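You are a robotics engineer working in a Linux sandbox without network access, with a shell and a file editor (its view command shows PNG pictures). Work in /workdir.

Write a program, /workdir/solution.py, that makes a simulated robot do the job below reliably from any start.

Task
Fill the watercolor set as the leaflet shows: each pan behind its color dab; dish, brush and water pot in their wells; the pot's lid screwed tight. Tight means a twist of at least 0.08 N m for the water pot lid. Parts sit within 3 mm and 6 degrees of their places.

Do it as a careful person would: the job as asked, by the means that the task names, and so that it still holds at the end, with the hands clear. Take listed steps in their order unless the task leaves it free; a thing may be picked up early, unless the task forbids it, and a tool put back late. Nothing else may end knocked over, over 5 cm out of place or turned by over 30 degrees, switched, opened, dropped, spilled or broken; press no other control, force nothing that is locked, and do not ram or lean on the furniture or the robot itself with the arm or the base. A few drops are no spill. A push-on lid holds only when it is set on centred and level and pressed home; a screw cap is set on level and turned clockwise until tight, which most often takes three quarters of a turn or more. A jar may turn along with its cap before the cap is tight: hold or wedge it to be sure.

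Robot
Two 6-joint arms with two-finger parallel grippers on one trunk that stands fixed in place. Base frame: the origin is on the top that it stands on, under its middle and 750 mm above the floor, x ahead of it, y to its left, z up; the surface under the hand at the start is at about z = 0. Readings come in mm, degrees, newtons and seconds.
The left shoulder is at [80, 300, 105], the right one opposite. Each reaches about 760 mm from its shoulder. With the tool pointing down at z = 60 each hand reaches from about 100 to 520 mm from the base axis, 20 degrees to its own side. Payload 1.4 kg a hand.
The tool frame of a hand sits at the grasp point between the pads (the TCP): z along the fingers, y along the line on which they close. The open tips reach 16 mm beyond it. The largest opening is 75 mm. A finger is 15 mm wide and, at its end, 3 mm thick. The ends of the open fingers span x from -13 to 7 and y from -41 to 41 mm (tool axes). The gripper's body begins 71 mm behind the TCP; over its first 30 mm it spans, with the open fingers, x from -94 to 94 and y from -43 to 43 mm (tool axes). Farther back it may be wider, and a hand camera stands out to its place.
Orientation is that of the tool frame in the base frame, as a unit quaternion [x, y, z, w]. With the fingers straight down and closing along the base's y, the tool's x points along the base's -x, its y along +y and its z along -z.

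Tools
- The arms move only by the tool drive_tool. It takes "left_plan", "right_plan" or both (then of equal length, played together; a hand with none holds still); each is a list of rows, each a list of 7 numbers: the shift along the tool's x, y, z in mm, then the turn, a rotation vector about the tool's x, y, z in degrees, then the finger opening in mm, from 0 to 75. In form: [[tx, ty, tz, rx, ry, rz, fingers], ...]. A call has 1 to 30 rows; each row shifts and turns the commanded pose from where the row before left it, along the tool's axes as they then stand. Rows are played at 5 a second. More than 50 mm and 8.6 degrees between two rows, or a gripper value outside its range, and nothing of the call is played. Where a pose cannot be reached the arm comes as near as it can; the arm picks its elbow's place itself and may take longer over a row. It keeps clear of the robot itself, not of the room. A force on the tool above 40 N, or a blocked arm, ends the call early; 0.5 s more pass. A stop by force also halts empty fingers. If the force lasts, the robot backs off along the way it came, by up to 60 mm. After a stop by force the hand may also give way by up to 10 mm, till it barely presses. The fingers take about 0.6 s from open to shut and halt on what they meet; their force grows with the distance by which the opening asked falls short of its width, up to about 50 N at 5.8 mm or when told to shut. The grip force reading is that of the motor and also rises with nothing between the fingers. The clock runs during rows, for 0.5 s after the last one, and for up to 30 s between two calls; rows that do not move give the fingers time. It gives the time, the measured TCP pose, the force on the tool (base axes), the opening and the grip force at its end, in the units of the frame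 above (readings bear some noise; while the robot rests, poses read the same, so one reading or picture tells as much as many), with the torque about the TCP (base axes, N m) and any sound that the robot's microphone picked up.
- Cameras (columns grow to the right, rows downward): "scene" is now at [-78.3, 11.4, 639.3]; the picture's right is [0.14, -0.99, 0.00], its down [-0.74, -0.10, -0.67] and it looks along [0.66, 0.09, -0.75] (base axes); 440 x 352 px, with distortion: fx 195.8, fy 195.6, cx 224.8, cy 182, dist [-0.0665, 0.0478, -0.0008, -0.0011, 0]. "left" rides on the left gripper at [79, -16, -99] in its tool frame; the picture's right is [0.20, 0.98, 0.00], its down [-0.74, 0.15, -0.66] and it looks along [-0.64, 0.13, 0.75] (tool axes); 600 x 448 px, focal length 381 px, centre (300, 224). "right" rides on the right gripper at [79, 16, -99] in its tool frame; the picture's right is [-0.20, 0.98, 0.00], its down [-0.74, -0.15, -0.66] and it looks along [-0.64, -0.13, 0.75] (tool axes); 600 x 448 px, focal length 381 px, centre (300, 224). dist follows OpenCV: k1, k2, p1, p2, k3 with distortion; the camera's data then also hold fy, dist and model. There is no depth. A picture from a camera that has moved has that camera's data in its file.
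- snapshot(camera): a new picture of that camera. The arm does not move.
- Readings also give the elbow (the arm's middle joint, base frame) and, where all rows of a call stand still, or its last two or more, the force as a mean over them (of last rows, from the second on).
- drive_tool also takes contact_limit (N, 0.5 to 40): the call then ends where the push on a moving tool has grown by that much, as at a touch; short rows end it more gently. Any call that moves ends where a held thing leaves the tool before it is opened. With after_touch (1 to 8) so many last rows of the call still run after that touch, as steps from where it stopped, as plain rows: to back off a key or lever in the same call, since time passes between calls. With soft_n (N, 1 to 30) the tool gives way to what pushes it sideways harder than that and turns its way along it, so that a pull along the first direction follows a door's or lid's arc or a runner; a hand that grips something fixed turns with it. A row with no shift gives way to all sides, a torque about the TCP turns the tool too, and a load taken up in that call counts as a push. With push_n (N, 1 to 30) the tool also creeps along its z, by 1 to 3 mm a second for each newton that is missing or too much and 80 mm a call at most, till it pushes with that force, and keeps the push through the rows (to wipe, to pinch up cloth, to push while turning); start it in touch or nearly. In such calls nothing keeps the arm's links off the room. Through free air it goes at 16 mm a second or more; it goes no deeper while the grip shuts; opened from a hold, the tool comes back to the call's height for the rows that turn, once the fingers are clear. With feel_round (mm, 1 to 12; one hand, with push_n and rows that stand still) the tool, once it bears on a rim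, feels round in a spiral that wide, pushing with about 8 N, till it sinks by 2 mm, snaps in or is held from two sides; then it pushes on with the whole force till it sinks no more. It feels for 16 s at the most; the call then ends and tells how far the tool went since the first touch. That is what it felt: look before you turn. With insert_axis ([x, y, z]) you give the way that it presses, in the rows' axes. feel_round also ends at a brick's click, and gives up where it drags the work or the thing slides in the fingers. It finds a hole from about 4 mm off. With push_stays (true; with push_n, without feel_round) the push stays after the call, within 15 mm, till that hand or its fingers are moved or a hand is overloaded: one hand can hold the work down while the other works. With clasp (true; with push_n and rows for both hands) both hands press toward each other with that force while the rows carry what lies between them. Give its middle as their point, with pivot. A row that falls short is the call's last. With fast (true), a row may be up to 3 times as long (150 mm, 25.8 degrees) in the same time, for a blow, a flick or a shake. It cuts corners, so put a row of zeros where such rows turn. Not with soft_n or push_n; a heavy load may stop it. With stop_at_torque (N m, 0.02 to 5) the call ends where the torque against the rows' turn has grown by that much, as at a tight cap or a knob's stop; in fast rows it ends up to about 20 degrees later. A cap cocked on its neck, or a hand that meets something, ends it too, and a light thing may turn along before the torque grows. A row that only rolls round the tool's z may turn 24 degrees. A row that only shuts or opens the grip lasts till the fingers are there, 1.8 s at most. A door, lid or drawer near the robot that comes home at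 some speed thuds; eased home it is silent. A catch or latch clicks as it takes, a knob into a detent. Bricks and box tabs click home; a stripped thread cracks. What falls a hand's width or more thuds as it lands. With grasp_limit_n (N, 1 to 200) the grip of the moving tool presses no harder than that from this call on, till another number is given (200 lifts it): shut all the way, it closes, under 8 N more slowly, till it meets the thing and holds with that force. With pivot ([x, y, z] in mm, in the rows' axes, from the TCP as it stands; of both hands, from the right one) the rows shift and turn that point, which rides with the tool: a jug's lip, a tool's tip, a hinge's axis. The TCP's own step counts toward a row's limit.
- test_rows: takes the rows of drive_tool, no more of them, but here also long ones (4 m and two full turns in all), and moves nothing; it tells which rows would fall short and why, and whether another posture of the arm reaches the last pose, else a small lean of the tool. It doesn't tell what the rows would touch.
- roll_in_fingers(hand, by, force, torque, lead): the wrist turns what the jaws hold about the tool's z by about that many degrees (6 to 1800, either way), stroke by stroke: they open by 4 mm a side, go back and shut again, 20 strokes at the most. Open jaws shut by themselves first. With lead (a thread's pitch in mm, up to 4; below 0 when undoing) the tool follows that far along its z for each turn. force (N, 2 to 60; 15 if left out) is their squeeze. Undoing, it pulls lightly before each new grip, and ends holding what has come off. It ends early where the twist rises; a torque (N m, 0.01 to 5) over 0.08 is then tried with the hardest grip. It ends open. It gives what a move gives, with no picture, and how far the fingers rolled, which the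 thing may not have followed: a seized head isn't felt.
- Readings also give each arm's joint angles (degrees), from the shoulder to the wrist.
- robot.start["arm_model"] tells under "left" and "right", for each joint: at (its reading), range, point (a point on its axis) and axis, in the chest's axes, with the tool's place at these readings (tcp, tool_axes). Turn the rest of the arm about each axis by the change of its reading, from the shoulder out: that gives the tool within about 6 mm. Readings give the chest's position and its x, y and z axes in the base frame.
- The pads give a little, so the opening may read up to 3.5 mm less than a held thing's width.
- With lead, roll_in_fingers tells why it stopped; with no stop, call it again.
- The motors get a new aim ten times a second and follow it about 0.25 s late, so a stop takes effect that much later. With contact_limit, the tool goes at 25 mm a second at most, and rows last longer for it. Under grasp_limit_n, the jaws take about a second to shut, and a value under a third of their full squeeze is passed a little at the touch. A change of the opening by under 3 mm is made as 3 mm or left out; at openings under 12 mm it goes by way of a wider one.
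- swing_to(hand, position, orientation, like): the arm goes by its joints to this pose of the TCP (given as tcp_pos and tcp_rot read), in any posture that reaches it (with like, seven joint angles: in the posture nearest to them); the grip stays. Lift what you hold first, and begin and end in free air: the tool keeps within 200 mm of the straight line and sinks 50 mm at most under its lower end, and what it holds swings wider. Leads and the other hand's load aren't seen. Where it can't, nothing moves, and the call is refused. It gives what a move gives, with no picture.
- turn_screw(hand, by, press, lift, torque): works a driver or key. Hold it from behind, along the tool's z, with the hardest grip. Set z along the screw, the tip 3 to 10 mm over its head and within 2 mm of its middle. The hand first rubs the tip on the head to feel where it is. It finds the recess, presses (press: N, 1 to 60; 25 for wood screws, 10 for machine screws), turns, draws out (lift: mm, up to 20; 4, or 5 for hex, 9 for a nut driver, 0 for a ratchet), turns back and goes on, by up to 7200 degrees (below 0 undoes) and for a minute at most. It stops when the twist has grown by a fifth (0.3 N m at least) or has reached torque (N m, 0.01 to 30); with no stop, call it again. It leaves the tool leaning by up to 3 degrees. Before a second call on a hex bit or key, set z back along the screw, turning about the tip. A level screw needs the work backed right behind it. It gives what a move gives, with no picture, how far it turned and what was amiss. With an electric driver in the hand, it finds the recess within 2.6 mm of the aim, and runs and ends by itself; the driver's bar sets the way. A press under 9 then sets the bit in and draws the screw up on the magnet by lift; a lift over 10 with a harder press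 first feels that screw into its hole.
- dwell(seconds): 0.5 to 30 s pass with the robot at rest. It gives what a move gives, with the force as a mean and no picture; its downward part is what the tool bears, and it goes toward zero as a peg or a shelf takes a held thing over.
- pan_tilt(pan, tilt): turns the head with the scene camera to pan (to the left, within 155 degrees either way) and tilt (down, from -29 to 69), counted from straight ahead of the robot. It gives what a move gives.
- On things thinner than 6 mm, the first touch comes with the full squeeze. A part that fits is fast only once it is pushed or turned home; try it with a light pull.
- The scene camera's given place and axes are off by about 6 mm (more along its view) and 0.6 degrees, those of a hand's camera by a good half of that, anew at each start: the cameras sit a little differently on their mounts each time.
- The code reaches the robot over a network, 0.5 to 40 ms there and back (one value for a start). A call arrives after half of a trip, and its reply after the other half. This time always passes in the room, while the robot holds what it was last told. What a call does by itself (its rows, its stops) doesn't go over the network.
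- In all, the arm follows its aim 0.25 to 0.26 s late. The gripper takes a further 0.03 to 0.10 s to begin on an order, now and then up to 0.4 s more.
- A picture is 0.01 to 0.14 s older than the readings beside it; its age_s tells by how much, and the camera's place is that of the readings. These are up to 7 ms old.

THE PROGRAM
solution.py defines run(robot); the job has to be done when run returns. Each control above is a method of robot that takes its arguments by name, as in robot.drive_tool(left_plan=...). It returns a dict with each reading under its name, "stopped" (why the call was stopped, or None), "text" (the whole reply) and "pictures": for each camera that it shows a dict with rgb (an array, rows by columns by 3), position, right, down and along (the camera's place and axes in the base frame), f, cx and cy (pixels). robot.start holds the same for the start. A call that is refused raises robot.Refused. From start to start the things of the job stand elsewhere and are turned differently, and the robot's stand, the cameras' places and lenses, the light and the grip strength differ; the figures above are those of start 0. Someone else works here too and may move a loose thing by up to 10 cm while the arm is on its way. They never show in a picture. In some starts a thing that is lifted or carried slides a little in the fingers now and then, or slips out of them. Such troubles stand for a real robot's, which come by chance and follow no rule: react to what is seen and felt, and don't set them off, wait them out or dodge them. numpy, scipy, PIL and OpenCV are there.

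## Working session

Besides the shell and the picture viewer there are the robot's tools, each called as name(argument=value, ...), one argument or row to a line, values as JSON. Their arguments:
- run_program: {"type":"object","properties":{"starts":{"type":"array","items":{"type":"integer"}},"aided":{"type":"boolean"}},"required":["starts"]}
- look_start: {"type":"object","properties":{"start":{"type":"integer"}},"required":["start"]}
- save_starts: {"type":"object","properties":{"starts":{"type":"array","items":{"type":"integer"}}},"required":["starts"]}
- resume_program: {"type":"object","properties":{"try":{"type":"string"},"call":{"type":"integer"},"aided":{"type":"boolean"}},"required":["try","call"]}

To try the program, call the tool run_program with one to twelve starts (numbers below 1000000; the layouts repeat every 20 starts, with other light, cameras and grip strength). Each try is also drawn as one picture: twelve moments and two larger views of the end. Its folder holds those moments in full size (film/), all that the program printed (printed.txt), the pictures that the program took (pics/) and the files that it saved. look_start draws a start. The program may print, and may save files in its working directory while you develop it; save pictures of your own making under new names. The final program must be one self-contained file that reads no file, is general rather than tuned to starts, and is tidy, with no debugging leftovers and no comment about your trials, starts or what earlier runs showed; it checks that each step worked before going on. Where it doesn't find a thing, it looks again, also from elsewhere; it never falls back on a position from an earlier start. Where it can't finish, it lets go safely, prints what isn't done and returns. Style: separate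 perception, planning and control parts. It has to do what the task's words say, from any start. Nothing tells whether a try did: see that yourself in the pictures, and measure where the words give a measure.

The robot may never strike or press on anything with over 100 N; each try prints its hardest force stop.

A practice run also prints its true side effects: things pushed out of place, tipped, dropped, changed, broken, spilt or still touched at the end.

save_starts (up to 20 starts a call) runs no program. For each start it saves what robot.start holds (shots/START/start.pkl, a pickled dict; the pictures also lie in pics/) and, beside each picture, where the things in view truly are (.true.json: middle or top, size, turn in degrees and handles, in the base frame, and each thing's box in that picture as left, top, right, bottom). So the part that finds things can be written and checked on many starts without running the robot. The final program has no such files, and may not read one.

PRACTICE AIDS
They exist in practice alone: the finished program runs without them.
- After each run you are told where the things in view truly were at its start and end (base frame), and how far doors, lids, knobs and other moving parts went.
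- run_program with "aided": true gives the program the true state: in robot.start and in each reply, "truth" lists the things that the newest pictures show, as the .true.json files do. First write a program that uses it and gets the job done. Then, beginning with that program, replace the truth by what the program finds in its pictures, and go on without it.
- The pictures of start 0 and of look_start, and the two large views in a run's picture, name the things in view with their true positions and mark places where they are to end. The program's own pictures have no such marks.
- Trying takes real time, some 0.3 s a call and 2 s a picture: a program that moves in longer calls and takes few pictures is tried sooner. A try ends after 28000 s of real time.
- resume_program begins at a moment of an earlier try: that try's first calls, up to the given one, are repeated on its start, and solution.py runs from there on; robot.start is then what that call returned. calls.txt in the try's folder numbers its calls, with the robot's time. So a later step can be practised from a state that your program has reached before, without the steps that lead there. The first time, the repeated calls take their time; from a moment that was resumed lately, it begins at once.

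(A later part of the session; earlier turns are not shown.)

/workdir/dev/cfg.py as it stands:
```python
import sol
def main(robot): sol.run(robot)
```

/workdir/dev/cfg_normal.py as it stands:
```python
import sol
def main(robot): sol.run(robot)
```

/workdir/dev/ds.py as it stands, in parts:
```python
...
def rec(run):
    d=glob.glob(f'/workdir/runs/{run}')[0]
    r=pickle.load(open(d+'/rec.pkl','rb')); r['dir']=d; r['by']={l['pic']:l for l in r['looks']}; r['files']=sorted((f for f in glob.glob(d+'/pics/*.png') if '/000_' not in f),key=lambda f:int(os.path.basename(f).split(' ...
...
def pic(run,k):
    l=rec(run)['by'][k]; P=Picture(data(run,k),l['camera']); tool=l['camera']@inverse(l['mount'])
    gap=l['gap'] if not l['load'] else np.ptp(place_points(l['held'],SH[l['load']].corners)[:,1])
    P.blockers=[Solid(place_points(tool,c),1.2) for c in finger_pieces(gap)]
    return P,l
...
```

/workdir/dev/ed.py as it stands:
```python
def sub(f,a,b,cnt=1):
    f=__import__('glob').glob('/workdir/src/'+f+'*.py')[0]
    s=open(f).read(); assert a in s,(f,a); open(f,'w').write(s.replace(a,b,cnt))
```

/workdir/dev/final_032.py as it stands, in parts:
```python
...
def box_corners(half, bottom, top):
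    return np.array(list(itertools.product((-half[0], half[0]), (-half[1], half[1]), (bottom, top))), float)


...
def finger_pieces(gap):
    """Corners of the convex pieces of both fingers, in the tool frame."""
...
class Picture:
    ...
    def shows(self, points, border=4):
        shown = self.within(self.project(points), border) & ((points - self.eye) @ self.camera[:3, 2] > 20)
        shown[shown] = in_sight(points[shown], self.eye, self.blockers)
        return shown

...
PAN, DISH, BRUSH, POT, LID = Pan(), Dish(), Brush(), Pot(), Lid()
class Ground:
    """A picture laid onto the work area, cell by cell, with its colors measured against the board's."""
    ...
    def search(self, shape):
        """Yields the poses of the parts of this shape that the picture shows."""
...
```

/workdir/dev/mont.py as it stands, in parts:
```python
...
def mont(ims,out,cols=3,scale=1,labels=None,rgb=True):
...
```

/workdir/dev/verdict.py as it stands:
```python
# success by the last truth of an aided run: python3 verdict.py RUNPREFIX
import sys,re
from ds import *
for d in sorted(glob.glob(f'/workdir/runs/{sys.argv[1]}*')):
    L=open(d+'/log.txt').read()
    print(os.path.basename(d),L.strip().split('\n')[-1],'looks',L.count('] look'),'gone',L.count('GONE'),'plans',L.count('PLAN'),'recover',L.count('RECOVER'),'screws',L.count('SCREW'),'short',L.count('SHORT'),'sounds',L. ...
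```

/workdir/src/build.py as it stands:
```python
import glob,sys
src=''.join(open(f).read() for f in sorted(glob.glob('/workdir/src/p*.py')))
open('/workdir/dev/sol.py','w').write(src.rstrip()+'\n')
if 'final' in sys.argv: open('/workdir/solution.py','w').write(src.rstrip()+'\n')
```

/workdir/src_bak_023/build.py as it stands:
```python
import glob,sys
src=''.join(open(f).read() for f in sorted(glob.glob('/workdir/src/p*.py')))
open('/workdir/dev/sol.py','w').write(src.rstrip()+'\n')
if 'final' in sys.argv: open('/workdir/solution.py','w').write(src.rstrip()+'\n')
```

View /workdir/v/body.png

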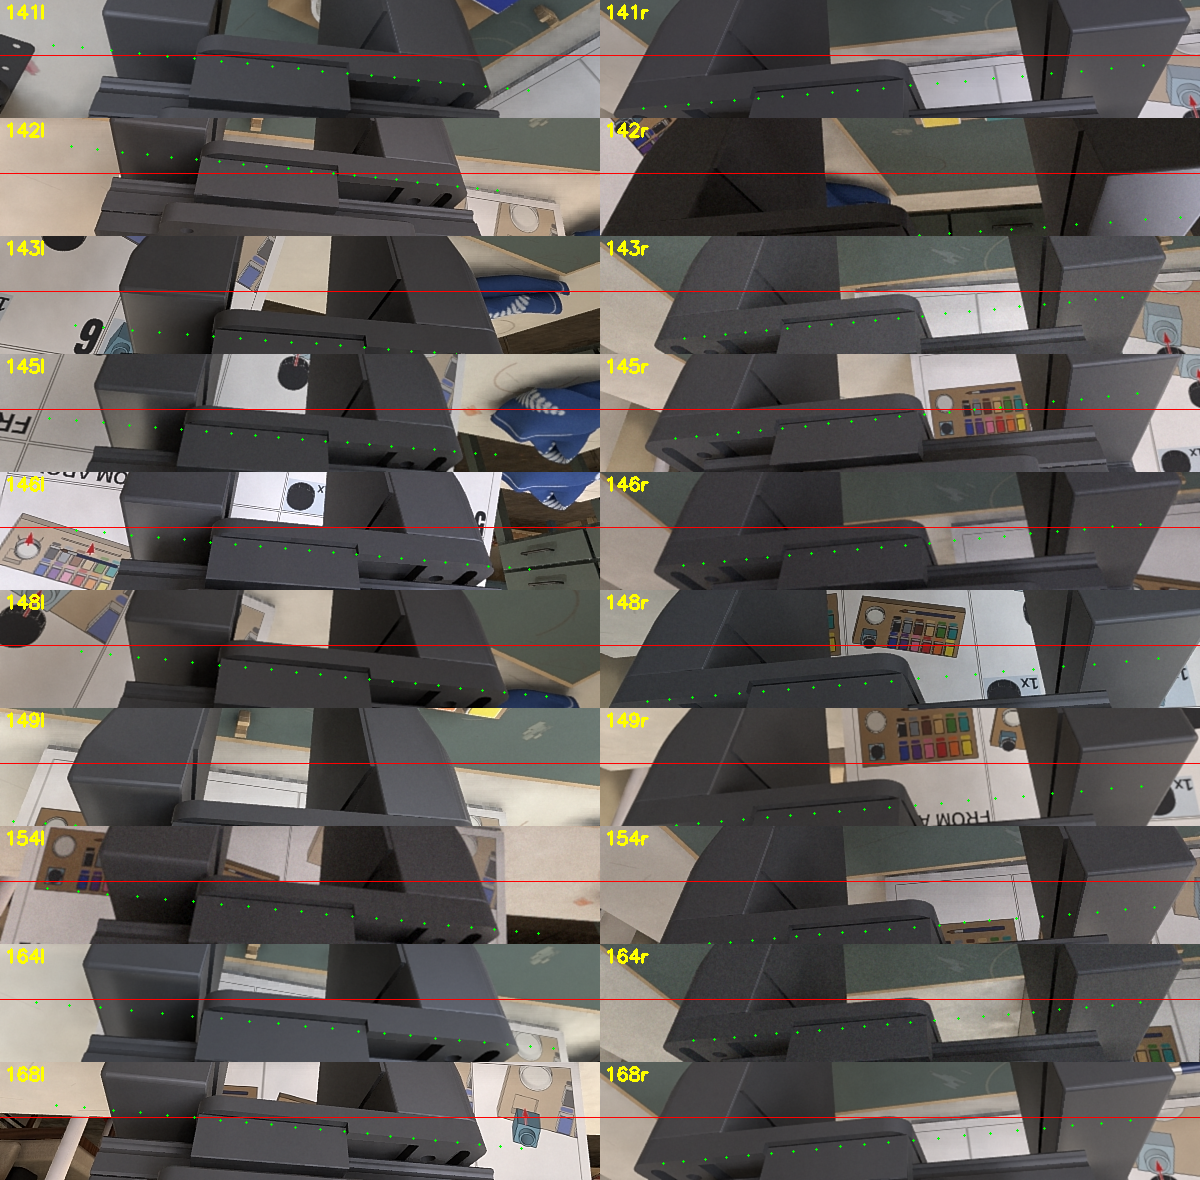

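```bash
cd /workdir; cat src/p3*.py; sed -n '/def trace/,$p' src/p1*.py; grep -n "finger_pieces\|within(" src/*.py
```

```text
# ======================================================================================
# Perception: the holder, the board and the fingers as landmarks
# ======================================================================================

def holder_edges():
    pieces = [rectangle_edges((0, 0), HOLDER_HALF, HOLDER_TOP, -WOODIER, 9),
              rectangle_edges(BRUSH_WELL, BRUSH_WELL_HALF, HOLDER_TOP, WOODIER, 8),
              rectangle_edges(POT_WELL, POT_WELL_HALF, HOLDER_TOP, WOODIER, 5),
              ring_edges(DISH_WELL, DISH_WELL_RADIUS, HOLDER_TOP, WOODIER, 30)]
    for x, y in PAN_WELLS:
        pieces.append(rectangle_edges((x, y), PAN_WELL_HALF, HOLDER_TOP, WOODIER, 8, corner=3))
        pieces.append(rectangle_edges((x + DAB_OFFSET, y), DAB_HALF, HOLDER_TOP, ANY_CHANGE, 9, corner=3.2))
    return Edges.join(pieces)


LANDMARKS = Edges.join([holder_edges(),
                        rectangle_edges(BOARD_MIDDLE, BOARD_HALF - BOARD_RIM, BOARD_TOP + 0.3, WOODIER, 9)])
HOLDER_SOLID = Solid(box_corners(HOLDER_HALF, 0, HOLDER_TOP), -0.5)


def find_holder(data):
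    """The set frame in the base frame as the head camera shows it, or None: wood amid the board's green.
    Colors are measured against the pale table's."""
    cell, xs, ys = 4, np.arange(-60.0, 760, 4), np.arange(-720.0, 720, 4)
    ground = np.stack([*np.meshgrid(xs, ys, indexing="ij"), np.full((len(xs), len(ys)), HOLDER_TOP - 5)], axis=-1)
    local = (ground - data["position"]) @ np.array([data["right"], data["down"], data["along"]]).T
    lens = np.array([[data["f"], 0, data["cx"]], [0, data.get("fy", data["f"]), data["cy"]], [0, 0, 1]])
    pixels = cv2.projectPoints(local.reshape(-1, 3), np.zeros(3), np.zeros(3), lens, data.get("dist"))[0]
    pixels = np.where(local[..., 2:] > 100, pixels.reshape(*ground.shape[:2], 2), -1).astype(np.float32)
    colors = cv2.remap(data["rgb"], pixels, None, cv2.INTER_LINEAR)
    exposed = colors[(colors.min(axis=-1) > 0) & (colors.max(axis=-1) < 250)]
    table = np.median(exposed[np.argsort(exposed.sum(axis=1))[int(0.7 * len(exposed)):]], axis=0)
    red, green, blue = np.log((colors + 8.0) / (table + 8)).transpose(2, 0, 1)
    wood = np.clip((red - blue - 0.1) / 0.15, 0, 1) * np.clip((red - green - 0.03) / 0.08, 0, 1)
    cloth = np.clip((green - red - 0.01) / 0.05, 0, 1) * (np.abs(green + 0.85) < 0.55)

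    best = (0.0, None)
    window = np.stack(np.meshgrid(*[np.arange(-50, 51) * cell] * 2, indexing="ij"), axis=-1)
    for yaw in range(-30, 31, 3):
        beyond = np.abs(window @ turn((0, 0, yaw))[:2, :2]) - HOLDER_HALF
        inside, around = beyond.max(axis=-1) < 0, (beyond.max(axis=-1) > 8) & (beyond.max(axis=-1) < 36)
        score = (cv2.filter2D(wood - cloth, -1, inside / inside.sum(), borderType=cv2.BORDER_CONSTANT)
                 .clip(0) * cv2.filter2D(cloth - wood, -1, around / around.sum(), borderType=cv2.BORDER_CONSTANT))
        i, j = np.unravel_index(score.argmax(), score.shape)
        if score[i, j] > best[0]:
            best = (score[i, j], flat_pose(xs[i], ys[j], 0, yaw))
    return best[1] if best[0] > 0.3 else None


def finger_edges(gap, eye):
    counts, spans = (10, 12, 2, 4, 16), ((0.25, 0.92), (0.08, 0.95), (0.35, 0.65), (0.25, 0.85), (0.04, 0.6))
    outwards = ((0, 1, 0), (0, 1, 0), (0, 0, 1), (0, -1, 0), (0, -1, 0))
    pieces = []
    for side in (1, -1):
        outline = (FINGER_OUTLINE + (0, gap / 2, 0)) * (1, side, 1)
        shown = 5 if gap / 2 - side * eye[1] > 6 else 3
        pieces += [line_edges(outline[i], outline[i + 1], np.multiply(outwards[i], (1, side, 1)), BRIGHTER,
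                              counts[i], spans[i]) for i in range(shown)]
    return Edges.join(pieces)


def find_mount(shots, nominal):
    """The camera's pose in the frame of the fingers, from pairs of picture data and finger opening."""
    views = [(Picture(data, nominal), lambda eye, gap=gap: finger_edges(gap, eye)) for data, gap in shots]
    shifts = np.array(list(itertools.product(np.arange(-9, 9.1, 1.5), repeat=3)))
    scores = 0
    for picture, model in views:
        edges = model(picture.eye)
        pixels = picture.project(edges.points[:, None] + shifts)
        scores = scores + picture.match(pixels, picture.trace(edges)[1], edges.change)
    fit = fit_edges(views, pose(shifts[scores.argmax()]), spread([3] * 3, [0.25] * 3), expected=np.eye(4))
    return inverse(fit.pose) @ nominal


def locate(picture, doubt, solids):
    """Fits the landmarks to a picture whose camera pose is this doubtful; the fit's pose is the set's."""
    landmarks = LANDMARKS.select(in_sight(LANDMARKS.points, picture.eye, solids))
    views = [(picture, lambda eye: landmarks)]
    edges = landmarks.select(picture.shows(landmarks.points))
    if len(edges.points) < 15:
        return Fit(np.eye(4), np.zeros((6, 6)), 0.0, 0.0, 0)
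    middle = picture.on_plane(picture.project(edges.points).mean(axis=0), HOLDER_TOP)
    twists = np.random.default_rng(0).multivariate_normal(np.zeros(6), doubt, 40)
    guesses = [nudged(np.eye(4), twist) for twist in twists]
    shifts = np.array([picture.project(place_points(guess, middle)) - picture.project(middle) for guess in guesses])
    radius = min(3 * shifts.std(axis=0).max(), 110)
    fits = [fit_edges(views, np.eye(4), doubt, (10, 6, 3, 2))]
    if radius > 12 and (fits[0].support < 0.8 or radius > 30):
        few, starts = edges.select(slice(None, None, 1 + len(edges.points) // 150)), []
        for guess, shift in list(zip(guesses, shifts))[:int(radius / 2)]:
            guess = picture.swing(place_points(guess, middle), -shift) @ guess
            shift, score = picture.best_shift(few.placed(guess), radius, 4)
            starts.append((score, picture.swing(middle, shift) @ guess))
        starts.sort(key=lambda start: -start[0])
        fits += [fit_edges(views, start, doubt, (14, 12, 10, 6, 3, 2), np.eye(4)) for _, start in starts[:8]]
    return max(fits, key=lambda fit: fit.support)

    def trace(self, edges):
        """Pixels of the edge points, and the edges' normals in the picture."""
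        pixels = self.project(edges.points)
        normals = unit(self.project(edges.points + 0.2 * edges.along) - pixels)[:, ::-1] * (1, -1)
        outward = self.project(edges.points + 0.2 * edges.outward) - pixels
        return pixels, normals * np.where((normals * outward).sum(axis=1, keepdims=True) < 0, -1, 1)

    def crossings(self, pixels, normals, change, reach):
        """Offsets and strengths of the three best edges that cross each normal within reach."""
        steps = np.arange(-reach - 2, reach + 2.01, 0.5)
        sideways = (normals[:, ::-1] * (1, -1))[:, None, None] * np.arange(-1.5, 2)[:, None]
        profile = sample(self.rgb, (pixels[:, None] + normals[:, None] * steps[:, None])[:, :, None] + sideways)
        strength = edge_strength(2 * gaussian_filter1d(profile.mean(axis=2), 1.3, axis=1, order=1), change)
        before, here, after = strength[:, :-2], strength[:, 1:-1], strength[:, 2:]
        peaks = np.where((here > before) & (here >= after) & (np.abs(steps[1:-1]) <= reach), here, 0)
        offsets = steps[1:-1] + 0.25 * (before - after) / np.minimum(before - 2 * here + after, -1e-6)
        best = np.argsort(-peaks, axis=1)[:, :3]
        return np.take_along_axis(offsets, best, 1), np.take_along_axis(peaks, best, 1)

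    def match(self, pixels, normals, change):
        """How well blurred edges bear out each of many placements; pixels is points x placements x 2."""
        if self._slopes is None:
            smooth = cv2.GaussianBlur(self.rgb, (0, 0), 2.0)
            self._slopes = [cv2.Sobel(smooth, -1, *order, scale=0.125) for order in ((1, 0), (0, 1))]
        slope = sum(sample(self._slopes[k], pixels) * normals[:, None, k:k + 1] for k in (0, 1))
        strength = edge_strength(slope, change)
        return (strength / (np.abs(strength) + 5) * self.within(pixels)).sum(axis=0)

    def best_shift(self, edges, radius, step):
        """The shift in the picture that lays these edges best on those seen, and its score."""
        pixels, normals = self.trace(edges)
        offsets = np.arange(-(radius // step), radius // step + 1) * float(step)
        shifts = np.array(list(itertools.product(offsets, offsets)))
        scores = self.match(pixels[:, None] + shifts, normals, edges.change)
        return shifts[scores.argmax()], scores.max()

    def color_at(self, points):
        """Median color over those of the points that the picture shows, or None if they are too few."""
        shown = self.shows(points)
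        if shown.sum() < min(12, 0.5 * len(points)):
            return None
        return np.median(sample(self.rgb, self.project(points[shown])), axis=0)


def edge_strength(slope, change):
    """Color slopes (points x places x 3) measured along the expected change, or by size if none is."""
    directed = np.einsum("npc,nc->np", slope, change.astype(slope.dtype))
    return np.where(change.any(axis=1)[:, None], directed, np.linalg.norm(slope, axis=2))


class Fit(NamedTuple):
    pose: np.ndarray
    information: np.ndarray  # what the pictures alone tell about a twist of the pose
    support: float           # share of the visible edge points that lie on an edge
    weakest: float           # the same share among the edges that face the least supported way
    count: int               # how many edge points were visible

    @property
    def merit(self):
        return (self.support - 0.5) * self.count


def fit_edges(views, start, covariance, reaches=(8, 4, 2), expected=None, swell=0.0):
    """Moves a model from start until its edges lie on those in the pictures.

    views holds pairs of a picture and a function that gives the model's edges as seen from a point
    of the model's frame. covariance tells how far the pose may lie from expected (or start), and
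    swell by how many pixels the camera's blur may shift all edges outward or inward.
    """
    current, expected = start, start if expected is None else expected
    prior = np.linalg.inv(covariance)
    for reach in reaches:
        found = []
        for picture, model in views:
            edges = model(place_points(inverse(current), picture.eye))
            edges = edges.select(picture.shows(place_points(current, edges.points)))
            if len(edges.points):
                pixels, normals = picture.trace(edges.placed(current))
                offsets, strengths = picture.crossings(pixels, normals, edges.change, reach)
                places = (pixels * normals).sum(axis=1, keepdims=True) + offsets
                found.append((picture, edges.points, normals, places, np.clip((strengths - 2) / 10, 0, 1)))
        if not found:
            return Fit(start, np.zeros((6, 6)), 0.0, 0.0, 0)
        for scale in np.maximum(reach / np.linspace(2, 4, 4), 0.6):
            rates, misses, trust = map(np.concatenate, zip(*(edge_misses(current, scale, *f) for f in found)))
            weights = trust / (1 + (misses / scale) ** 2) ** 2 / (0.7 * scale) ** 2
            weighted = (rates - weights @ rates * swell ** 2 / (1 + weights.sum() * swell ** 2)).T * weights
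            information = weighted @ rates
            pull = weighted @ misses + prior @ twist_between(current, expected)
            current = nudged(current, np.linalg.solve(information + prior, pull))
    support = np.minimum(4 * trust, 1) * np.exp(-(misses / 1.1) ** 2)
    normals = np.concatenate([f[2] for f in found])
    alike = normals @ normals.T > 0.85
    weakest = np.min((alike @ support + 2 * support.mean()) / (alike.sum(axis=1) + 2))
    return Fit(current, information, float(support.mean()), float(weakest), len(misses))


def edge_misses(frame, scale, picture, points, normals, places, trust):
    """For each edge point: how its pixel follows a twist, and miss and trust of its likeliest crossing."""
    points = place_points(frame, points)
    misses = places - (picture.project(points) * normals).sum(axis=1, keepdims=True)
    choice = np.arange(len(points)), (trust / (1 + (misses / scale) ** 2) ** 2).argmax(axis=1)
    local = (points - picture.eye) @ picture.camera[:3, :3]
    depth = np.maximum(local[:, 2:], 1.0)
    slope = np.c_[normals, -(normals * local[:, :2]).sum(axis=1, keepdims=True) / depth] * picture.focal / depth
    slope = slope @ picture.camera[:3, :3].T
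    return np.c_[slope, np.radians(np.cross(points - frame[:3, 3], slope))], misses[choice], trust[choice]


src/p0_head.py:133:def finger_pieces(gap):
src/p1_edges.py:153:    def within(self, pixels, border=4):
src/p1_edges.py:157:        shown = self.within(self.project(points), border) & ((points - self.eye) @ self.camera[:3, 2] > 20)
src/p1_edges.py:187:        return (strength / (np.abs(strength) + 5) * self.within(pixels)).sum(axis=0)
src/p6_plan.py:296:        for piece in finger_pieces(self.GAP):
src/p7_arm.py:144:            pieces = [(piece, 1.2) for piece in finger_pieces(self.load_width() if self.load else self.gap)]
```

```bash
cd /workdir/dev; python3 - <<'E'
from ed import sub
sub('p0','''def finger_pieces(gap):
    """Corners of the convex pieces of both fingers, in the tool frame."""
    pieces = []
''','''def hand_pieces(gap):
    """Corners of the convex pieces of a hand that its own camera sees, in the tool frame."""
    pieces = [box_corners((BODY_NEAR_X, 50), -100, BODY_FRONT)]
''')
sub('p0','''FINGER_NEAR_X = 6.0
''','''FINGER_NEAR_X = 6.0
BODY_NEAR_X, BODY_FRONT = 10.0, -67.0  # the edge of the gripper's body that hides most from the camera
''')
sub('p1','BODY_ROW = 385  # the gripper\'s body fills the rows from here on','LAST_ROW = 385  # the rows below show little but the gripper')
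sub('p1','self.BODY_ROW','self.LAST_ROW')
sub('p6','lens.BODY_ROW','lens.LAST_ROW')
sub('p6','finger_pieces','hand_pieces')
sub('p7','finger_pieces','hand_pieces')
E
cd ..; python3 src/build.py; cd dev; sed -i 's/finger_pieces/hand_pieces/' *.py; git -C /workdir status 2>/dev/null | head -1; sed -i 's/hand_pieces/finger_pieces/' final_032.py
cat > t49.py <<'E'
from ds import *
ims=[];lab=[]
for run,k in [('034_start142',k) for k in (63,70,73,82,88,93,106,111)]+[('034_start168',60),('034_start154',90),('034_start146',90),('030_start149',90)]:
    while k not in rec(run)['by']: k+=1
    P,l=pic(run,k)
    px=np.stack(np.meshgrid(np.arange(600),np.arange(448)),-1).reshape(-1,2)
    rays=np.c_[(px-P.centre)/P.focal,np.ones(len(px))]@P.camera[:3,:3].T
    sh=P.shows(P.eye+rays*250).reshape(448,600)
    im=P.rgb.copy(); im[~sh]=im[~sh]*0.6+(90,0,0)
    ims.append(im.astype('u1')[200:]); lab.append(k)
    g=Ground(P,l['board']); print(run,k,[(f[:3,3].round(),f[2,2].round(2)) for f in g.search(LID)])
mont(ims,'/workdir/v/body.png',3,0.7,lab)
E
python3 t49.py
```

```text
034_start142 63 []
034_start142 70 []
034_start142 73 []
034_start142 82 []
034_start142 88 []
034_start142 93 []
034_start142 106 []
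034_start142 111 []
034_start168 60 []
034_start154 90 []
034_start146 90 []
030_start149 90 []
```

View /workdir/v/body.png

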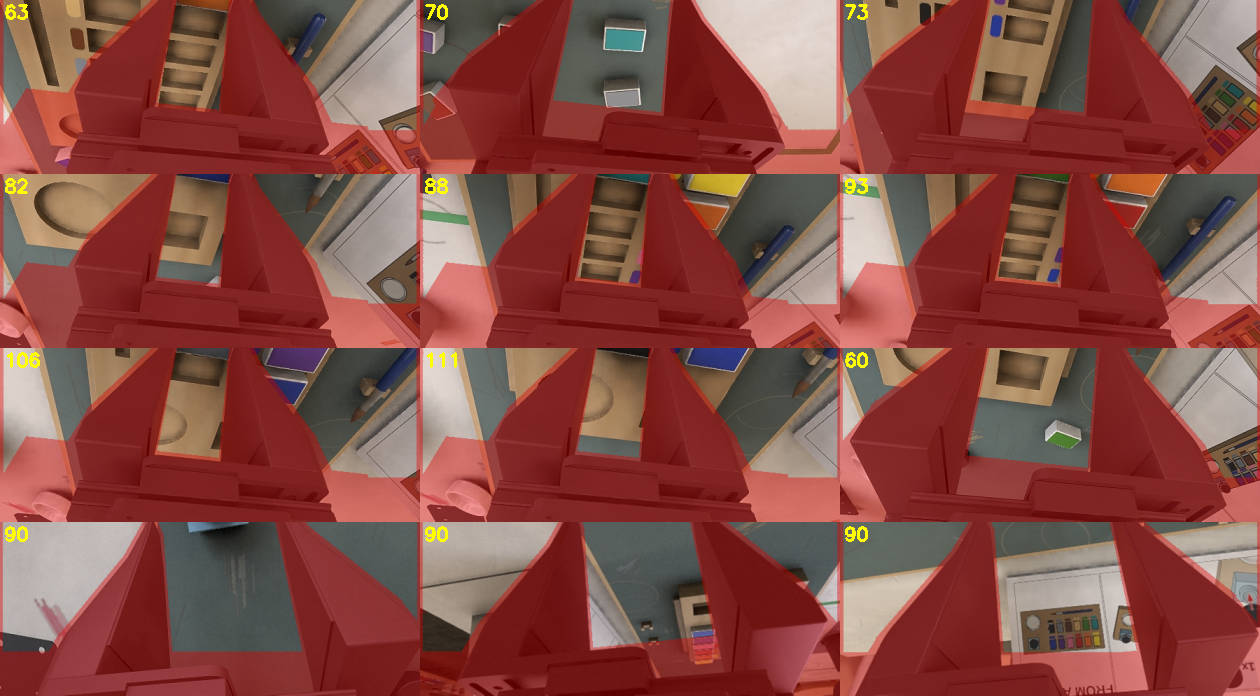

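```bash
cd /workdir/dev; cat cfg_drop.py; cp cfg_drop.py cfg.py
```

```text
# practice only: lets go of loads on the way, to rehearse the recovery
import sol, devtrace
from sol import *
from devtrace import log,G
def main(robot):
    rng=np.random.default_rng(int(abs(robot.start['left_tcp_pos'][0]*1000+robot.start['right_tcp_pos'][1]*77)))
    old=Job.carry; count={}
    def carry(job,arm,frame):
        name=arm.load.shape.name; p=0.45 if name=='pan' else 0.75
        far=np.linalg.norm(frame[:3,3]-arm.load_pose[:3,3])>45
        if far and count.get(name,0)<(6 if name=='pan' else 1) and rng.random()<p:
            count[name]=count.get(name,0)+1
            route=job.planner.route(arm,frame@inverse(arm.held),arm.gap)
            k=int(np.clip(len(route)*rng.uniform(0.35,1.0),1,len(route)-1))
            plan=[arm.calibration.reading_for(t) for t in route[:k+1]]
            real=arm.robot
            class R:
                def drive_tool(s,**kw):
                    key=arm.hand+'_plan'; rows=kw[key]
                    if rows[-1][:6]==[0]*6:
                        for r in rows[-3:]: r[6]=min(arm.load_width()+5,75)
                    return real.drive_tool(**kw)
            arm.robot=R(); arm.drive(plan); arm.robot=real
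            log('TESTDROP',name,'at',arm.load_pose[:3,3]); arm.drive([],0)
            raise Setback('test drop')
        return old(job,arm,frame)
    Job.carry=carry
    sol.run(robot)
```

run_program(
  starts=[151,153,157],
  aided=true,
)

```text
start 151: the program ran to its end; ended at 2409 s after 1105 calls; force stops 0; side effects: none; picture: runs/035_start151/film.png
truly, at the start (base frame, mm): large watercolor pan middle [380.0, 440.0, 19.0], turned -68.0 degrees; large watercolor pan middle [300.0, -70.0, 19.0], turned -89.0 degrees; square water pot middle [371.0, -135.0, 33.0], turned -172.0 degrees; large watercolor pan middle [220.0, 310.0, 19.0], turned -99.0 degrees; large watercolor pan middle [380.0, 375.0, 19.0], turned -110.0 degrees; short wash brush middle [409.0, 120.0, 23.0], turned -90.0 degrees; large watercolor pan middle [223.0, -52.0, 19.0], turned 69.0 degrees; large watercolor pan middle [220.0, 375.0, 19.0], turned -94.0 degrees; large watercolor pan middle [380.0, -70.0, 19.0], turned -110.0 degrees; large watercolor pan middle [300.0, 310.0, 19.0], turned -110.0 degrees; small mixing dish middle [161.0, -194.0, 16.0], turned -150.0 degrees; large watercolor pan middle [282.0, 389.0, 19.0], turned 19.0 degrees; large watercolor pan middle [380.0, 310.0, 19.0], turned -76.0 degrees; water pot lid middle [333.0, -281.0, 18.0], turned -31.0 degrees; watercolor board middle [305.0, 120.0, 12.0], turned -90.0 degrees; wooden pan holder middle [285.0, 120.0, 21.0], turned -90.0 degrees
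truly, at the end (base frame, mm): large watercolor pan middle [278.0, 146.0, 31.0], turned -90.0 degrees; large watercolor pan middle [331.0, 232.0, 31.0], turned -90.0 degrees; square water pot middle [320.0, 20.0, 61.0], turned 179.0 degrees; large watercolor pan middle [331.0, 146.0, 31.0], turned 90.0 degrees; large watercolor pan middle [331.0, 117.0, 31.0], turned 90.0 degrees; short wash brush middle [233.0, 149.0, 31.0], turned -90.0 degrees; large watercolor pan middle [331.0, 88.0, 31.0], turned 89.0 degrees; large watercolor pan middle [279.0, 233.0, 31.0], turned -90.0 degrees; large watercolor pan middle [279.0, 117.0, 31.0], turned -90.0 degrees; large watercolor pan middle [279.0, 204.0, 31.0], turned 90.0 degrees; large watercolor pan middle [279.0, 175.0, 31.0], turned 90.0 degrees; small mixing dish middle [255.0, 26.0, 33.0], turned -15.0 degrees; large watercolor pan middle [279.0, 88.0, 31.0], turned -90.0 degrees; large watercolor pan middle [331.0, 203.0, 31.0], turned -90.0 degrees; water pot lid middle [333.0, -281.0, 18.0], turned -32.0 degrees; wooden pan holder middle [285.0, 121.0, 21.0], turned -90.0 degrees
pan 1 of the back row: test drop
pan 2 of the back row: test drop
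pan 2 of the back row: the pan is not as it was seen before
pan 3 of the back row: test drop
pan 2 of the front row: test drop
pan 3 of the front row: test drop
pan 4 of the front row: test drop
brush: test drop
water pot: test drop
pan 2 of the front row: the pan does not go in
pan 3 of the front row: the pan does not go in
water pot: the water pot does not go in
freeing the hand: the water pot has slipped out of the fingers
Not done: pan 3 of the back row, brush, water pot, lid.

start 153: the program ran to its end; ended at 1310 s after 631 calls; force stops 0; side effects: none; picture: runs/035_start153/film.png
truly, at the start (base frame, mm): large watercolor pan middle [380.0, 240.0, 19.0], turned -68.0 degrees; large watercolor pan middle [300.0, 240.0, 19.0], turned -77.0 degrees; large watercolor pan middle [300.0, -270.0, 19.0], turned -89.0 degrees; square water pot middle [256.0, -350.0, 33.0], turned 29.0 degrees; large watercolor pan middle [220.0, 110.0, 19.0], turned -99.0 degrees; large watercolor pan middle [370.0, 187.0, 19.0], turned 23.0 degrees; short wash brush middle [409.0, -80.0, 23.0], turned -90.0 degrees; large watercolor pan middle [233.0, -255.0, 19.0], turned -15.0 degrees; large watercolor pan middle [220.0, 175.0, 19.0], turned -94.0 degrees; large watercolor pan middle [220.0, 240.0, 19.0], turned -83.0 degrees; large watercolor pan middle [380.0, -270.0, 19.0], turned -110.0 degrees; large watercolor pan middle [300.0, 110.0, 19.0], turned -110.0 degrees; small mixing dish middle [220.0, -480.0, 20.0], turned 80.0 degrees; large watercolor pan middle [300.0, 175.0, 19.0], turned -102.0 degrees; large watercolor pan middle [380.0, 110.0, 19.0], turned -76.0 degrees; napkin middle [562.0, 327.0, 18.0], its own corners [[598.0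, 361.0, 1.0], [642.0, 278.0, 1.0], [567.0, 400.0, 1.0], [527.0, 420.0, 1.0]], 22% lying open
truly, at the end (base frame, mm): large watercolor pan middle [279.0, -55.0, 31.0], turned -90.0 degrees; large watercolor pan middle [331.0, 32.0, 31.0], turned -90.0 degrees; large watercolor pan middle [331.0, -26.0, 31.0], turned -90.0 degrees; square water pot middle [323.0, -178.0, 39.0], turned 1.0 degrees; large watercolor pan middle [331.0, -55.0, 31.0], turned -90.0 degrees; large watercolor pan middle [331.0, -84.0, 31.0], turned -90.0 degrees; short wash brush middle [233.0, -42.0, 30.0], turned -90.0 degrees; large watercolor pan middle [331.0, -113.0, 31.0], turned 90.0 degrees; large watercolor pan middle [280.0, 32.0, 31.0], turned -90.0 degrees; large watercolor pan middle [279.0, -84.0, 31.0], turned -90.0 degrees; large watercolor pan middle [279.0, 3.0, 31.0], turned -90.0 degrees; large watercolor pan middle [279.0, -26.0, 31.0], turned -90.0 degrees; small mixing dish middle [255.0, -173.0, 33.0], turned 78.0 degrees; large watercolor pan middle [279.0, -113.0, 31.0], turned -90.0 degrees; large watercolor pan middle [331.0, 3.0, 31.0], turned -90.0 degrees; water pot lid middle [323.0, -178.0, 57.0], turned 133.0 degrees
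pan 4 of the back row: test drop
pan 6 of the back row: test drop
pan 6 of the back row: test drop
pan 3 of the front row: test drop
pan 4 of the front row: test drop
pan 4 of the front row: test drop
pan 4 of the front row: the pan is not as it was seen before
pan 4 of the front row: the fingers missed the pan
dish: test drop
brush: test drop
water pot: test drop
The set is filled and the lid is tight.

start 157: the program ran to its end; ended at 4238 s after 2474 calls; force stops 1, the hardest at 43 N; side effects: none; picture: runs/035_start157/film.png
truly, at the start (base frame, mm): large watercolor pan middle [380.0, 440.0, 19.0], turned -68.0 degrees; large watercolor pan middle [300.0, -70.0, 19.0], turned -89.0 degrees; square water pot middle [291.0, -200.0, 33.0], turned -147.0 degrees; large watercolor pan middle [220.0, 310.0, 19.0], turned -99.0 degrees; large watercolor pan middle [387.0, 358.0, 19.0], turned 134.0 degrees; short wash brush middle [409.0, 120.0, 23.0], turned -90.0 degrees; large watercolor pan middle [220.0, -70.0, 19.0], turned -95.0 degrees; large watercolor pan middle [220.0, 375.0, 19.0], turned -94.0 degrees; large watercolor pan middle [380.0, -70.0, 19.0], turned -110.0 degrees; large watercolor pan middle [300.0, 310.0, 19.0], turned -110.0 degrees; small mixing dish middle [201.0, -196.0, 20.0], turned 75.0 degrees; large watercolor pan middle [308.0, 358.0, 19.0], turned -132.0 degrees; large watercolor pan middle [397.0, 291.0, 19.0], turned -11.0 degrees; water pot lid middle [311.0, -311.0, 18.0], turned -23.0 degrees; watercolor set leaflet middle [572.0, 184.0, 133.0], turned -95.0 degrees; watercolor board middle [305.0, 120.0, 12.0], turned -90.0 degrees
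truly, at the end (base frame, mm): large watercolor pan middle [277.0, 145.0, 31.0], turned 90.0 degrees; large watercolor pan middle [330.0, 232.0, 31.0], turned -90.0 degrees; large watercolor pan middle [319.0, 18.0, 25.0], turned -91.0 degrees; square water pot middle [368.0, -71.0, 33.0], turned 180.0 degrees; large watercolor pan middle [330.0, 145.0, 31.0], turned 90.0 degrees; large watercolor pan middle [329.0, 116.0, 31.0], turned 90.0 degrees; short wash brush middle [231.0, 160.0, 29.0], turned -90.0 degrees; large watercolor pan middle [329.0, 87.0, 31.0], turned -90.0 degrees; large watercolor pan middle [278.0, 232.0, 31.0], turned -90.0 degrees; large watercolor pan middle [278.0, 117.0, 31.0], turned -90.0 degrees; large watercolor pan middle [278.0, 203.0, 31.0], turned -90.0 degrees; large watercolor pan middle [278.0, 175.0, 31.0], turned -90.0 degrees; small mixing dish middle [253.0, 27.0, 33.0], turned -175.0 degrees; large watercolor pan middle [277.0, 87.0, 31.0], turned 90.0 degrees; large watercolor pan middle [330.0, 203.0, 31.0], turned -90.0 degrees; water pot lid middle [310.0, -311.0, 18.0], turned -23.0 degrees
pan 1 of the back row: test drop
pan 3 of the back row: test drop
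pan 4 of the back row: test drop
pan 6 of the back row: test drop
pan 1 of the front row: test drop
pan 4 of the front row: test drop
pan 5 of the front row: the pan does not go in
pan 5 of the front row: the pan does not go in
pan 5 of the front row: the pan does not go in
pan 5 of the front row: the pan does not go in
pan 5 of the front row: the pan does not go in
pan 5 of the front row: the pan does not go in
dish: test drop
brush: test drop
water pot: test drop
brush: the fingers missed the brush
brush: the fingers missed the brush
brush: the fingers missed the brush
water pot: the water pot does not go in
water pot: the water pot does not go in
water pot: the water pot does not go in
water pot: the water pot does not go in
water pot: the water pot does not go in
water pot: the water pot does not go in
water pot: the water pot does not go in
water pot: the water pot does not go in
water pot: the water pot does not go in
water pot: the water pot does not go in
water pot: the water pot does not go in
water pot: the water pot does not go in
water pot: the water pot does not go in
water pot: the water pot does not go in
water pot: the water pot does not go in
water pot: the water pot does not go in
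water pot: the water pot does not go in
water pot: the water pot does not go in
water pot: the water pot does not go in
water pot: the water pot does not go in
water pot: the water pot does not go in
water pot: the water pot does not go in
water pot: the water pot does not go in
water pot: the water pot does not go in
Not done: pan 3 of the back row, water pot, lid.
```

```bash
cd /workdir/dev; cp cfg_normal.py cfg.py; python3 verdict.py 035; grep -E "FILL|TESTDROP|RECOVER|PLAN|STOP|SHORT" ../runs/035_start151/log.txt | cut -c1-170 | awk 'NR>=8' | uniq -c -f2 | head -120
```

```text
035_start151 [1105  2409s] END real 2847 cpu 556 looks 353 gone 6 plans 31 recover 12 screws 0 short 0 sounds 0
035_start153 [631  1310s] END real 1619 cpu 362 looks 164 gone 3 plans 28 recover 11 screws 1 short 0 sounds 0
035_start157 [2474  4238s] END real 6127 cpu 835 looks 678 gone 24 plans 57 recover 42 screws 0 short 0 sounds 0
      1 [112   216s] TESTDROP pan at [ 70.2 134.8  45.9]
      1 [113   220s] RECOVER test drop
      1 [118   225s] PLAN pan 2 of the back row: left w32.0 pan [101.  173.1  15.3] y23 t179 ERR[ 3.   2.1 -3.7] dy-0.3 tt180 tilt 31->50 rest [ -69.9 -235.1   23. ] cpu 1.3
      1 [132   252s] PLAN pan 2 of the back row: right w32.0 pan [ -65.1 -240.4   23.1] y-135 t90 ERR[ 1.9 -1.4  0.1] dy-34.3 tt90 tilt 40->40 rest [ -65. -240.   12.] cpu 1.4
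      1 [135   263s] RECOVER the pan is not as it was seen before
      1 [139   272s] PLAN pan 2 of the back row: right w32.0 pan [ -66.9 -239.3   22.9] y45 t90 ERR[ 0.1 -0.3 -0.1] dy-34.2 tt90 tilt 40->40 rest [ -65. -240.   12.] cpu 1.4
      1 [155   298s] PLAN pan 2 of the back row: left w32.0 pan [ -67.1 -240.2   18.8] y-90 t0 ERR[ 1.9 -0.2 -0.2] dy-0.6 tt0 tilt 0->0 rest None cpu 0.0
      1 [175   336s] FILL pan 3 of the back row
      1 [175   336s] PLAN pan 3 of the back row: left w32.0 pan [  15.6 -189.4   19. ] y1 t0 ERR[ 0.6  0.6 -0. ] dy-0.3 tt0 tilt 10->10 rest None cpu 0.0
      1 [184   352s] TESTDROP pan at [ 32.6 -40.4  43.9]
      1 [185   354s] RECOVER test drop
      1 [252   525s] FILL pan 4 of the back row
      1 [318   714s] PLAN pan 4 of the back row: left w32.0 pan [-64.8 189.6  19. ] y-10 t0 ERR[ 0.2 -0.4  0. ] dy-0.6 tt0 tilt 0->0 rest None cpu 0.0
      1 [408   956s] FILL pan 5 of the back row
      1 [475  1150s] PLAN pan 5 of the back row: left w32.0 pan [ 95.2 255.3  19. ] y160 t0 ERR[ 0.2  0.3 -0. ] dy0.4 tt0 tilt 0->0 rest None cpu 0.0
      1 [561  1350s] FILL pan 6 of the back row
      1 [628  1536s] PLAN pan 6 of the back row: left w32.0 pan [ -61.9 -172.    19. ] y158 t0 ERR[ 0.1 -0.  -0. ] dy-0.5 tt0 tilt 0->0 rest None cpu 0.0
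      1 [666  1632s] FILL pan 1 of the front row
      1 [666  1632s] PLAN pan 1 of the front row: left w22.0 pan [-65.1 255.4  19. ] y176 t0 ERR[-0.1  0.4 -0. ] dy-0.0 tt0 tilt 0->0 rest None cpu 0.0
      1 [685  1661s] FILL pan 2 of the front row
      1 [685  1661s] PLAN pan 2 of the front row: left w32.0 pan [  95.5 -189.9   19. ] y160 t0 ERR[ 0.5  0.1 -0. ] dy-0.2 tt0 tilt 10->10 rest None cpu 0.0
      1 [693  1679s] TESTDROP pan at [ 33.3 -20.1  48.9]
      1 [694  1682s] RECOVER test drop
      1 [695  1683s] FILL pan 3 of the front row
      1 [695  1683s] PLAN pan 3 of the front row: left w22.0 pan [ 15.3 190.3  18.9] y160 t0 ERR[ 0.3  0.3 -0.1] dy0.1 tt0 tilt 0->0 rest None cpu 0.1
      1 [702  1694s] TESTDROP pan at [ 12.7 128.7  47.5]
      1 [703  1696s] RECOVER test drop
      1 [704  1697s] FILL pan 4 of the front row
      1 [704  1697s] PLAN pan 4 of the front row: left w22.0 pan [ 95.2 319.9  19. ] y22 t0 ERR[ 0.2 -0.1 -0. ] dy-0.0 tt0 tilt 0->0 rest None cpu 0.0
      1 [713  1712s] TESTDROP pan at [ 8.2 61.4 48.7]
      1 [714  1714s] RECOVER test drop
      1 [715  1715s] FILL pan 5 of the front row
      1 [715  1715s] PLAN pan 5 of the front row: left w22.0 pan [-64.8 320.   19. ] y7 t0 tilt 0->0 rest None cpu 0.0
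      1 [731  1744s] FILL pan 6 of the front row
      1 [731  1744s] PLAN pan 6 of the front row: left w32.0 pan [ -2.4 268.9  19. ] y109 t0 ERR[ 0.6 -0.1 -0. ] dy-0.1 tt0 tilt 0->0 rest None cpu 0.0
      1 [748  1778s] FILL dish
      1 [748  1778s] PLAN dish: right w52.0 dish [-124.1 -313.9   16.3] y179 t22 ERR[-0.1  0.1  0.3] dy0.0 tt23 tilt 13->10 rest None cpu 0.0
      1 [770  1824s] FILL brush
      1 [770  1824s] PLAN brush: left w8.0 brush [124.4   0.3  23. ] y-90 t0 ERR[0.4 0.3 0. ] dy-0.0 tt15 tilt 0->0 rest None cpu 0.1
      1 [779  1852s] TESTDROP brush at [-51.3  38.8  45.5]
      1 [780  1853s] RECOVER test drop
      1 [781  1854s] FILL water pot
      1 [781  1854s] PLAN water pot: right w36.0 water pot [  86.5 -254.6   32.3] y98 t0 ERR[ 0.5  0.4 -0.7] dy-0.3 tt0 tilt 10->10 rest None cpu 0.0
      1 [791  1878s] TESTDROP water pot at [  45.6 -125.9   44. ]
      1 [792  1880s] RECOVER test drop
      1 [793  1881s] FILL lid
      1 [793  1881s] FILL review
      1 [809  1909s] FILL pan 3 of the back row
      1 [809  1909s] FILL pan 2 of the front row
      1 [809  1909s] PLAN pan 2 of the front row: left w22.0 pan [ 25.9 -62.6  36.9] y124 t0 ERR[ 0.9  0.4 -0.1] dy-0.6 tt0 tilt 0->0 rest None cpu 0.7
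      1 [851  1966s] RECOVER the pan does not go in
      1 [866  1981s] PLAN pan 2 of the front row: left w32.0 pan [ 85.5 190.7  19. ] y-0 t0 ERR[ 0.5 -1.3 -0. ] dy-0.0 tt0 tilt 0->0 rest None cpu 0.0
      1 [884  2013s] FILL pan 3 of the front row
      1 [884  2013s] PLAN pan 3 of the front row: left w32.0 pan [ 15.4 172.2  18.9] y162 t0 ERR[ 0.4 -1.8 -0.1] dy0.5 tt0 tilt 0->0 rest None cpu 0.0
      1 [918  2070s] RECOVER the pan does not go in
      1 [929  2088s] PLAN pan 3 of the front row: left w32.0 pan [ 15.6 173.4  19. ] y-18 t0 ERR[ 0.6 -0.6 -0. ] dy0.2 tt0 tilt 0->0 rest None cpu 0.0
      1 [946  2123s] PLAN pan 4 of the front row: left w32.0 pan [-6. 54. 31.] y180 t0 ERR[ 0. -1.  0.] dy0.0 tt0 tilt 0->0 rest None cpu 0.1
      1 [964  2146s] PLAN pan 3 of the front row: left w32.0 pan [-60.5 169.7  22.7] y17 t90 ERR[ 0.5 -1.3 -0.3] dy36.9 tt90 tilt 40->40 rest [-65. 300.  12.] cpu 3.4
      1 [983  2184s] PLAN pan 3 of the front row: left w32.0 pan [-66.2 302.5  18.9] y-120 t180 ERR[-0.2 -0.5 -0.1] dy0.3 tt180 tilt 40->50 rest [ -69.9 -235.1   23. ] cpu 3.5
      1 [1003  2222s] PLAN pan 3 of the front row: right w32.0 pan [ -62.9 -241.6   23.1] y-135 t90 ERR[ 1.1 -0.6  0.1] dy-33.5 tt90 tilt 40->40 rest [ -65. -190.   12.] cpu 3.1
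      1 [1018  2254s] PLAN pan 3 of the front row: left w32.0 pan [ 36.  189.3  19.1] y180 t0 ERR[ 1.  -0.7  0.1] dy-0.2 tt0 tilt 0->0 rest None cpu 0.0
      1 [1034  2284s] FILL pan 4 of the front row
      1 [1034  2284s] PLAN pan 4 of the front row: left w32.0 pan [ -65.2 -190.2   18.8] y-60 t0 ERR[ 1.8 -0.2 -0.2] dy0.0 tt0 tilt 0->0 rest None cpu 0.0
      1 [1049  2316s] FILL brush
      1 [1049  2316s] FILL water pot
      1 [1049  2316s] PLAN water pot: left w36.0 water pot [  41.7 -127.2   50.9] y32 t0 ERR[ 0.7 -0.2 -0.1] dy-0.4 tt0 tilt 10->10 rest None cpu 0.0
      1 [1087  2374s] RECOVER the water pot does not go in
      1 [1088  2375s]    STOP drive_tool stopped in row 2 (left hand): the held thing left the tool; the commanded pose is now the measured one
      1 [1089  2376s] FILL lid
      1 [1089  2376s] FILL review
      1 [1096  2390s] FILL pan 3 of the back row
      1 [1096  2390s] FILL brush
      1 [1096  2390s] FILL water pot
      1 [1096  2390s] FILL lid
      1 [1096  2390s] FILL review
```

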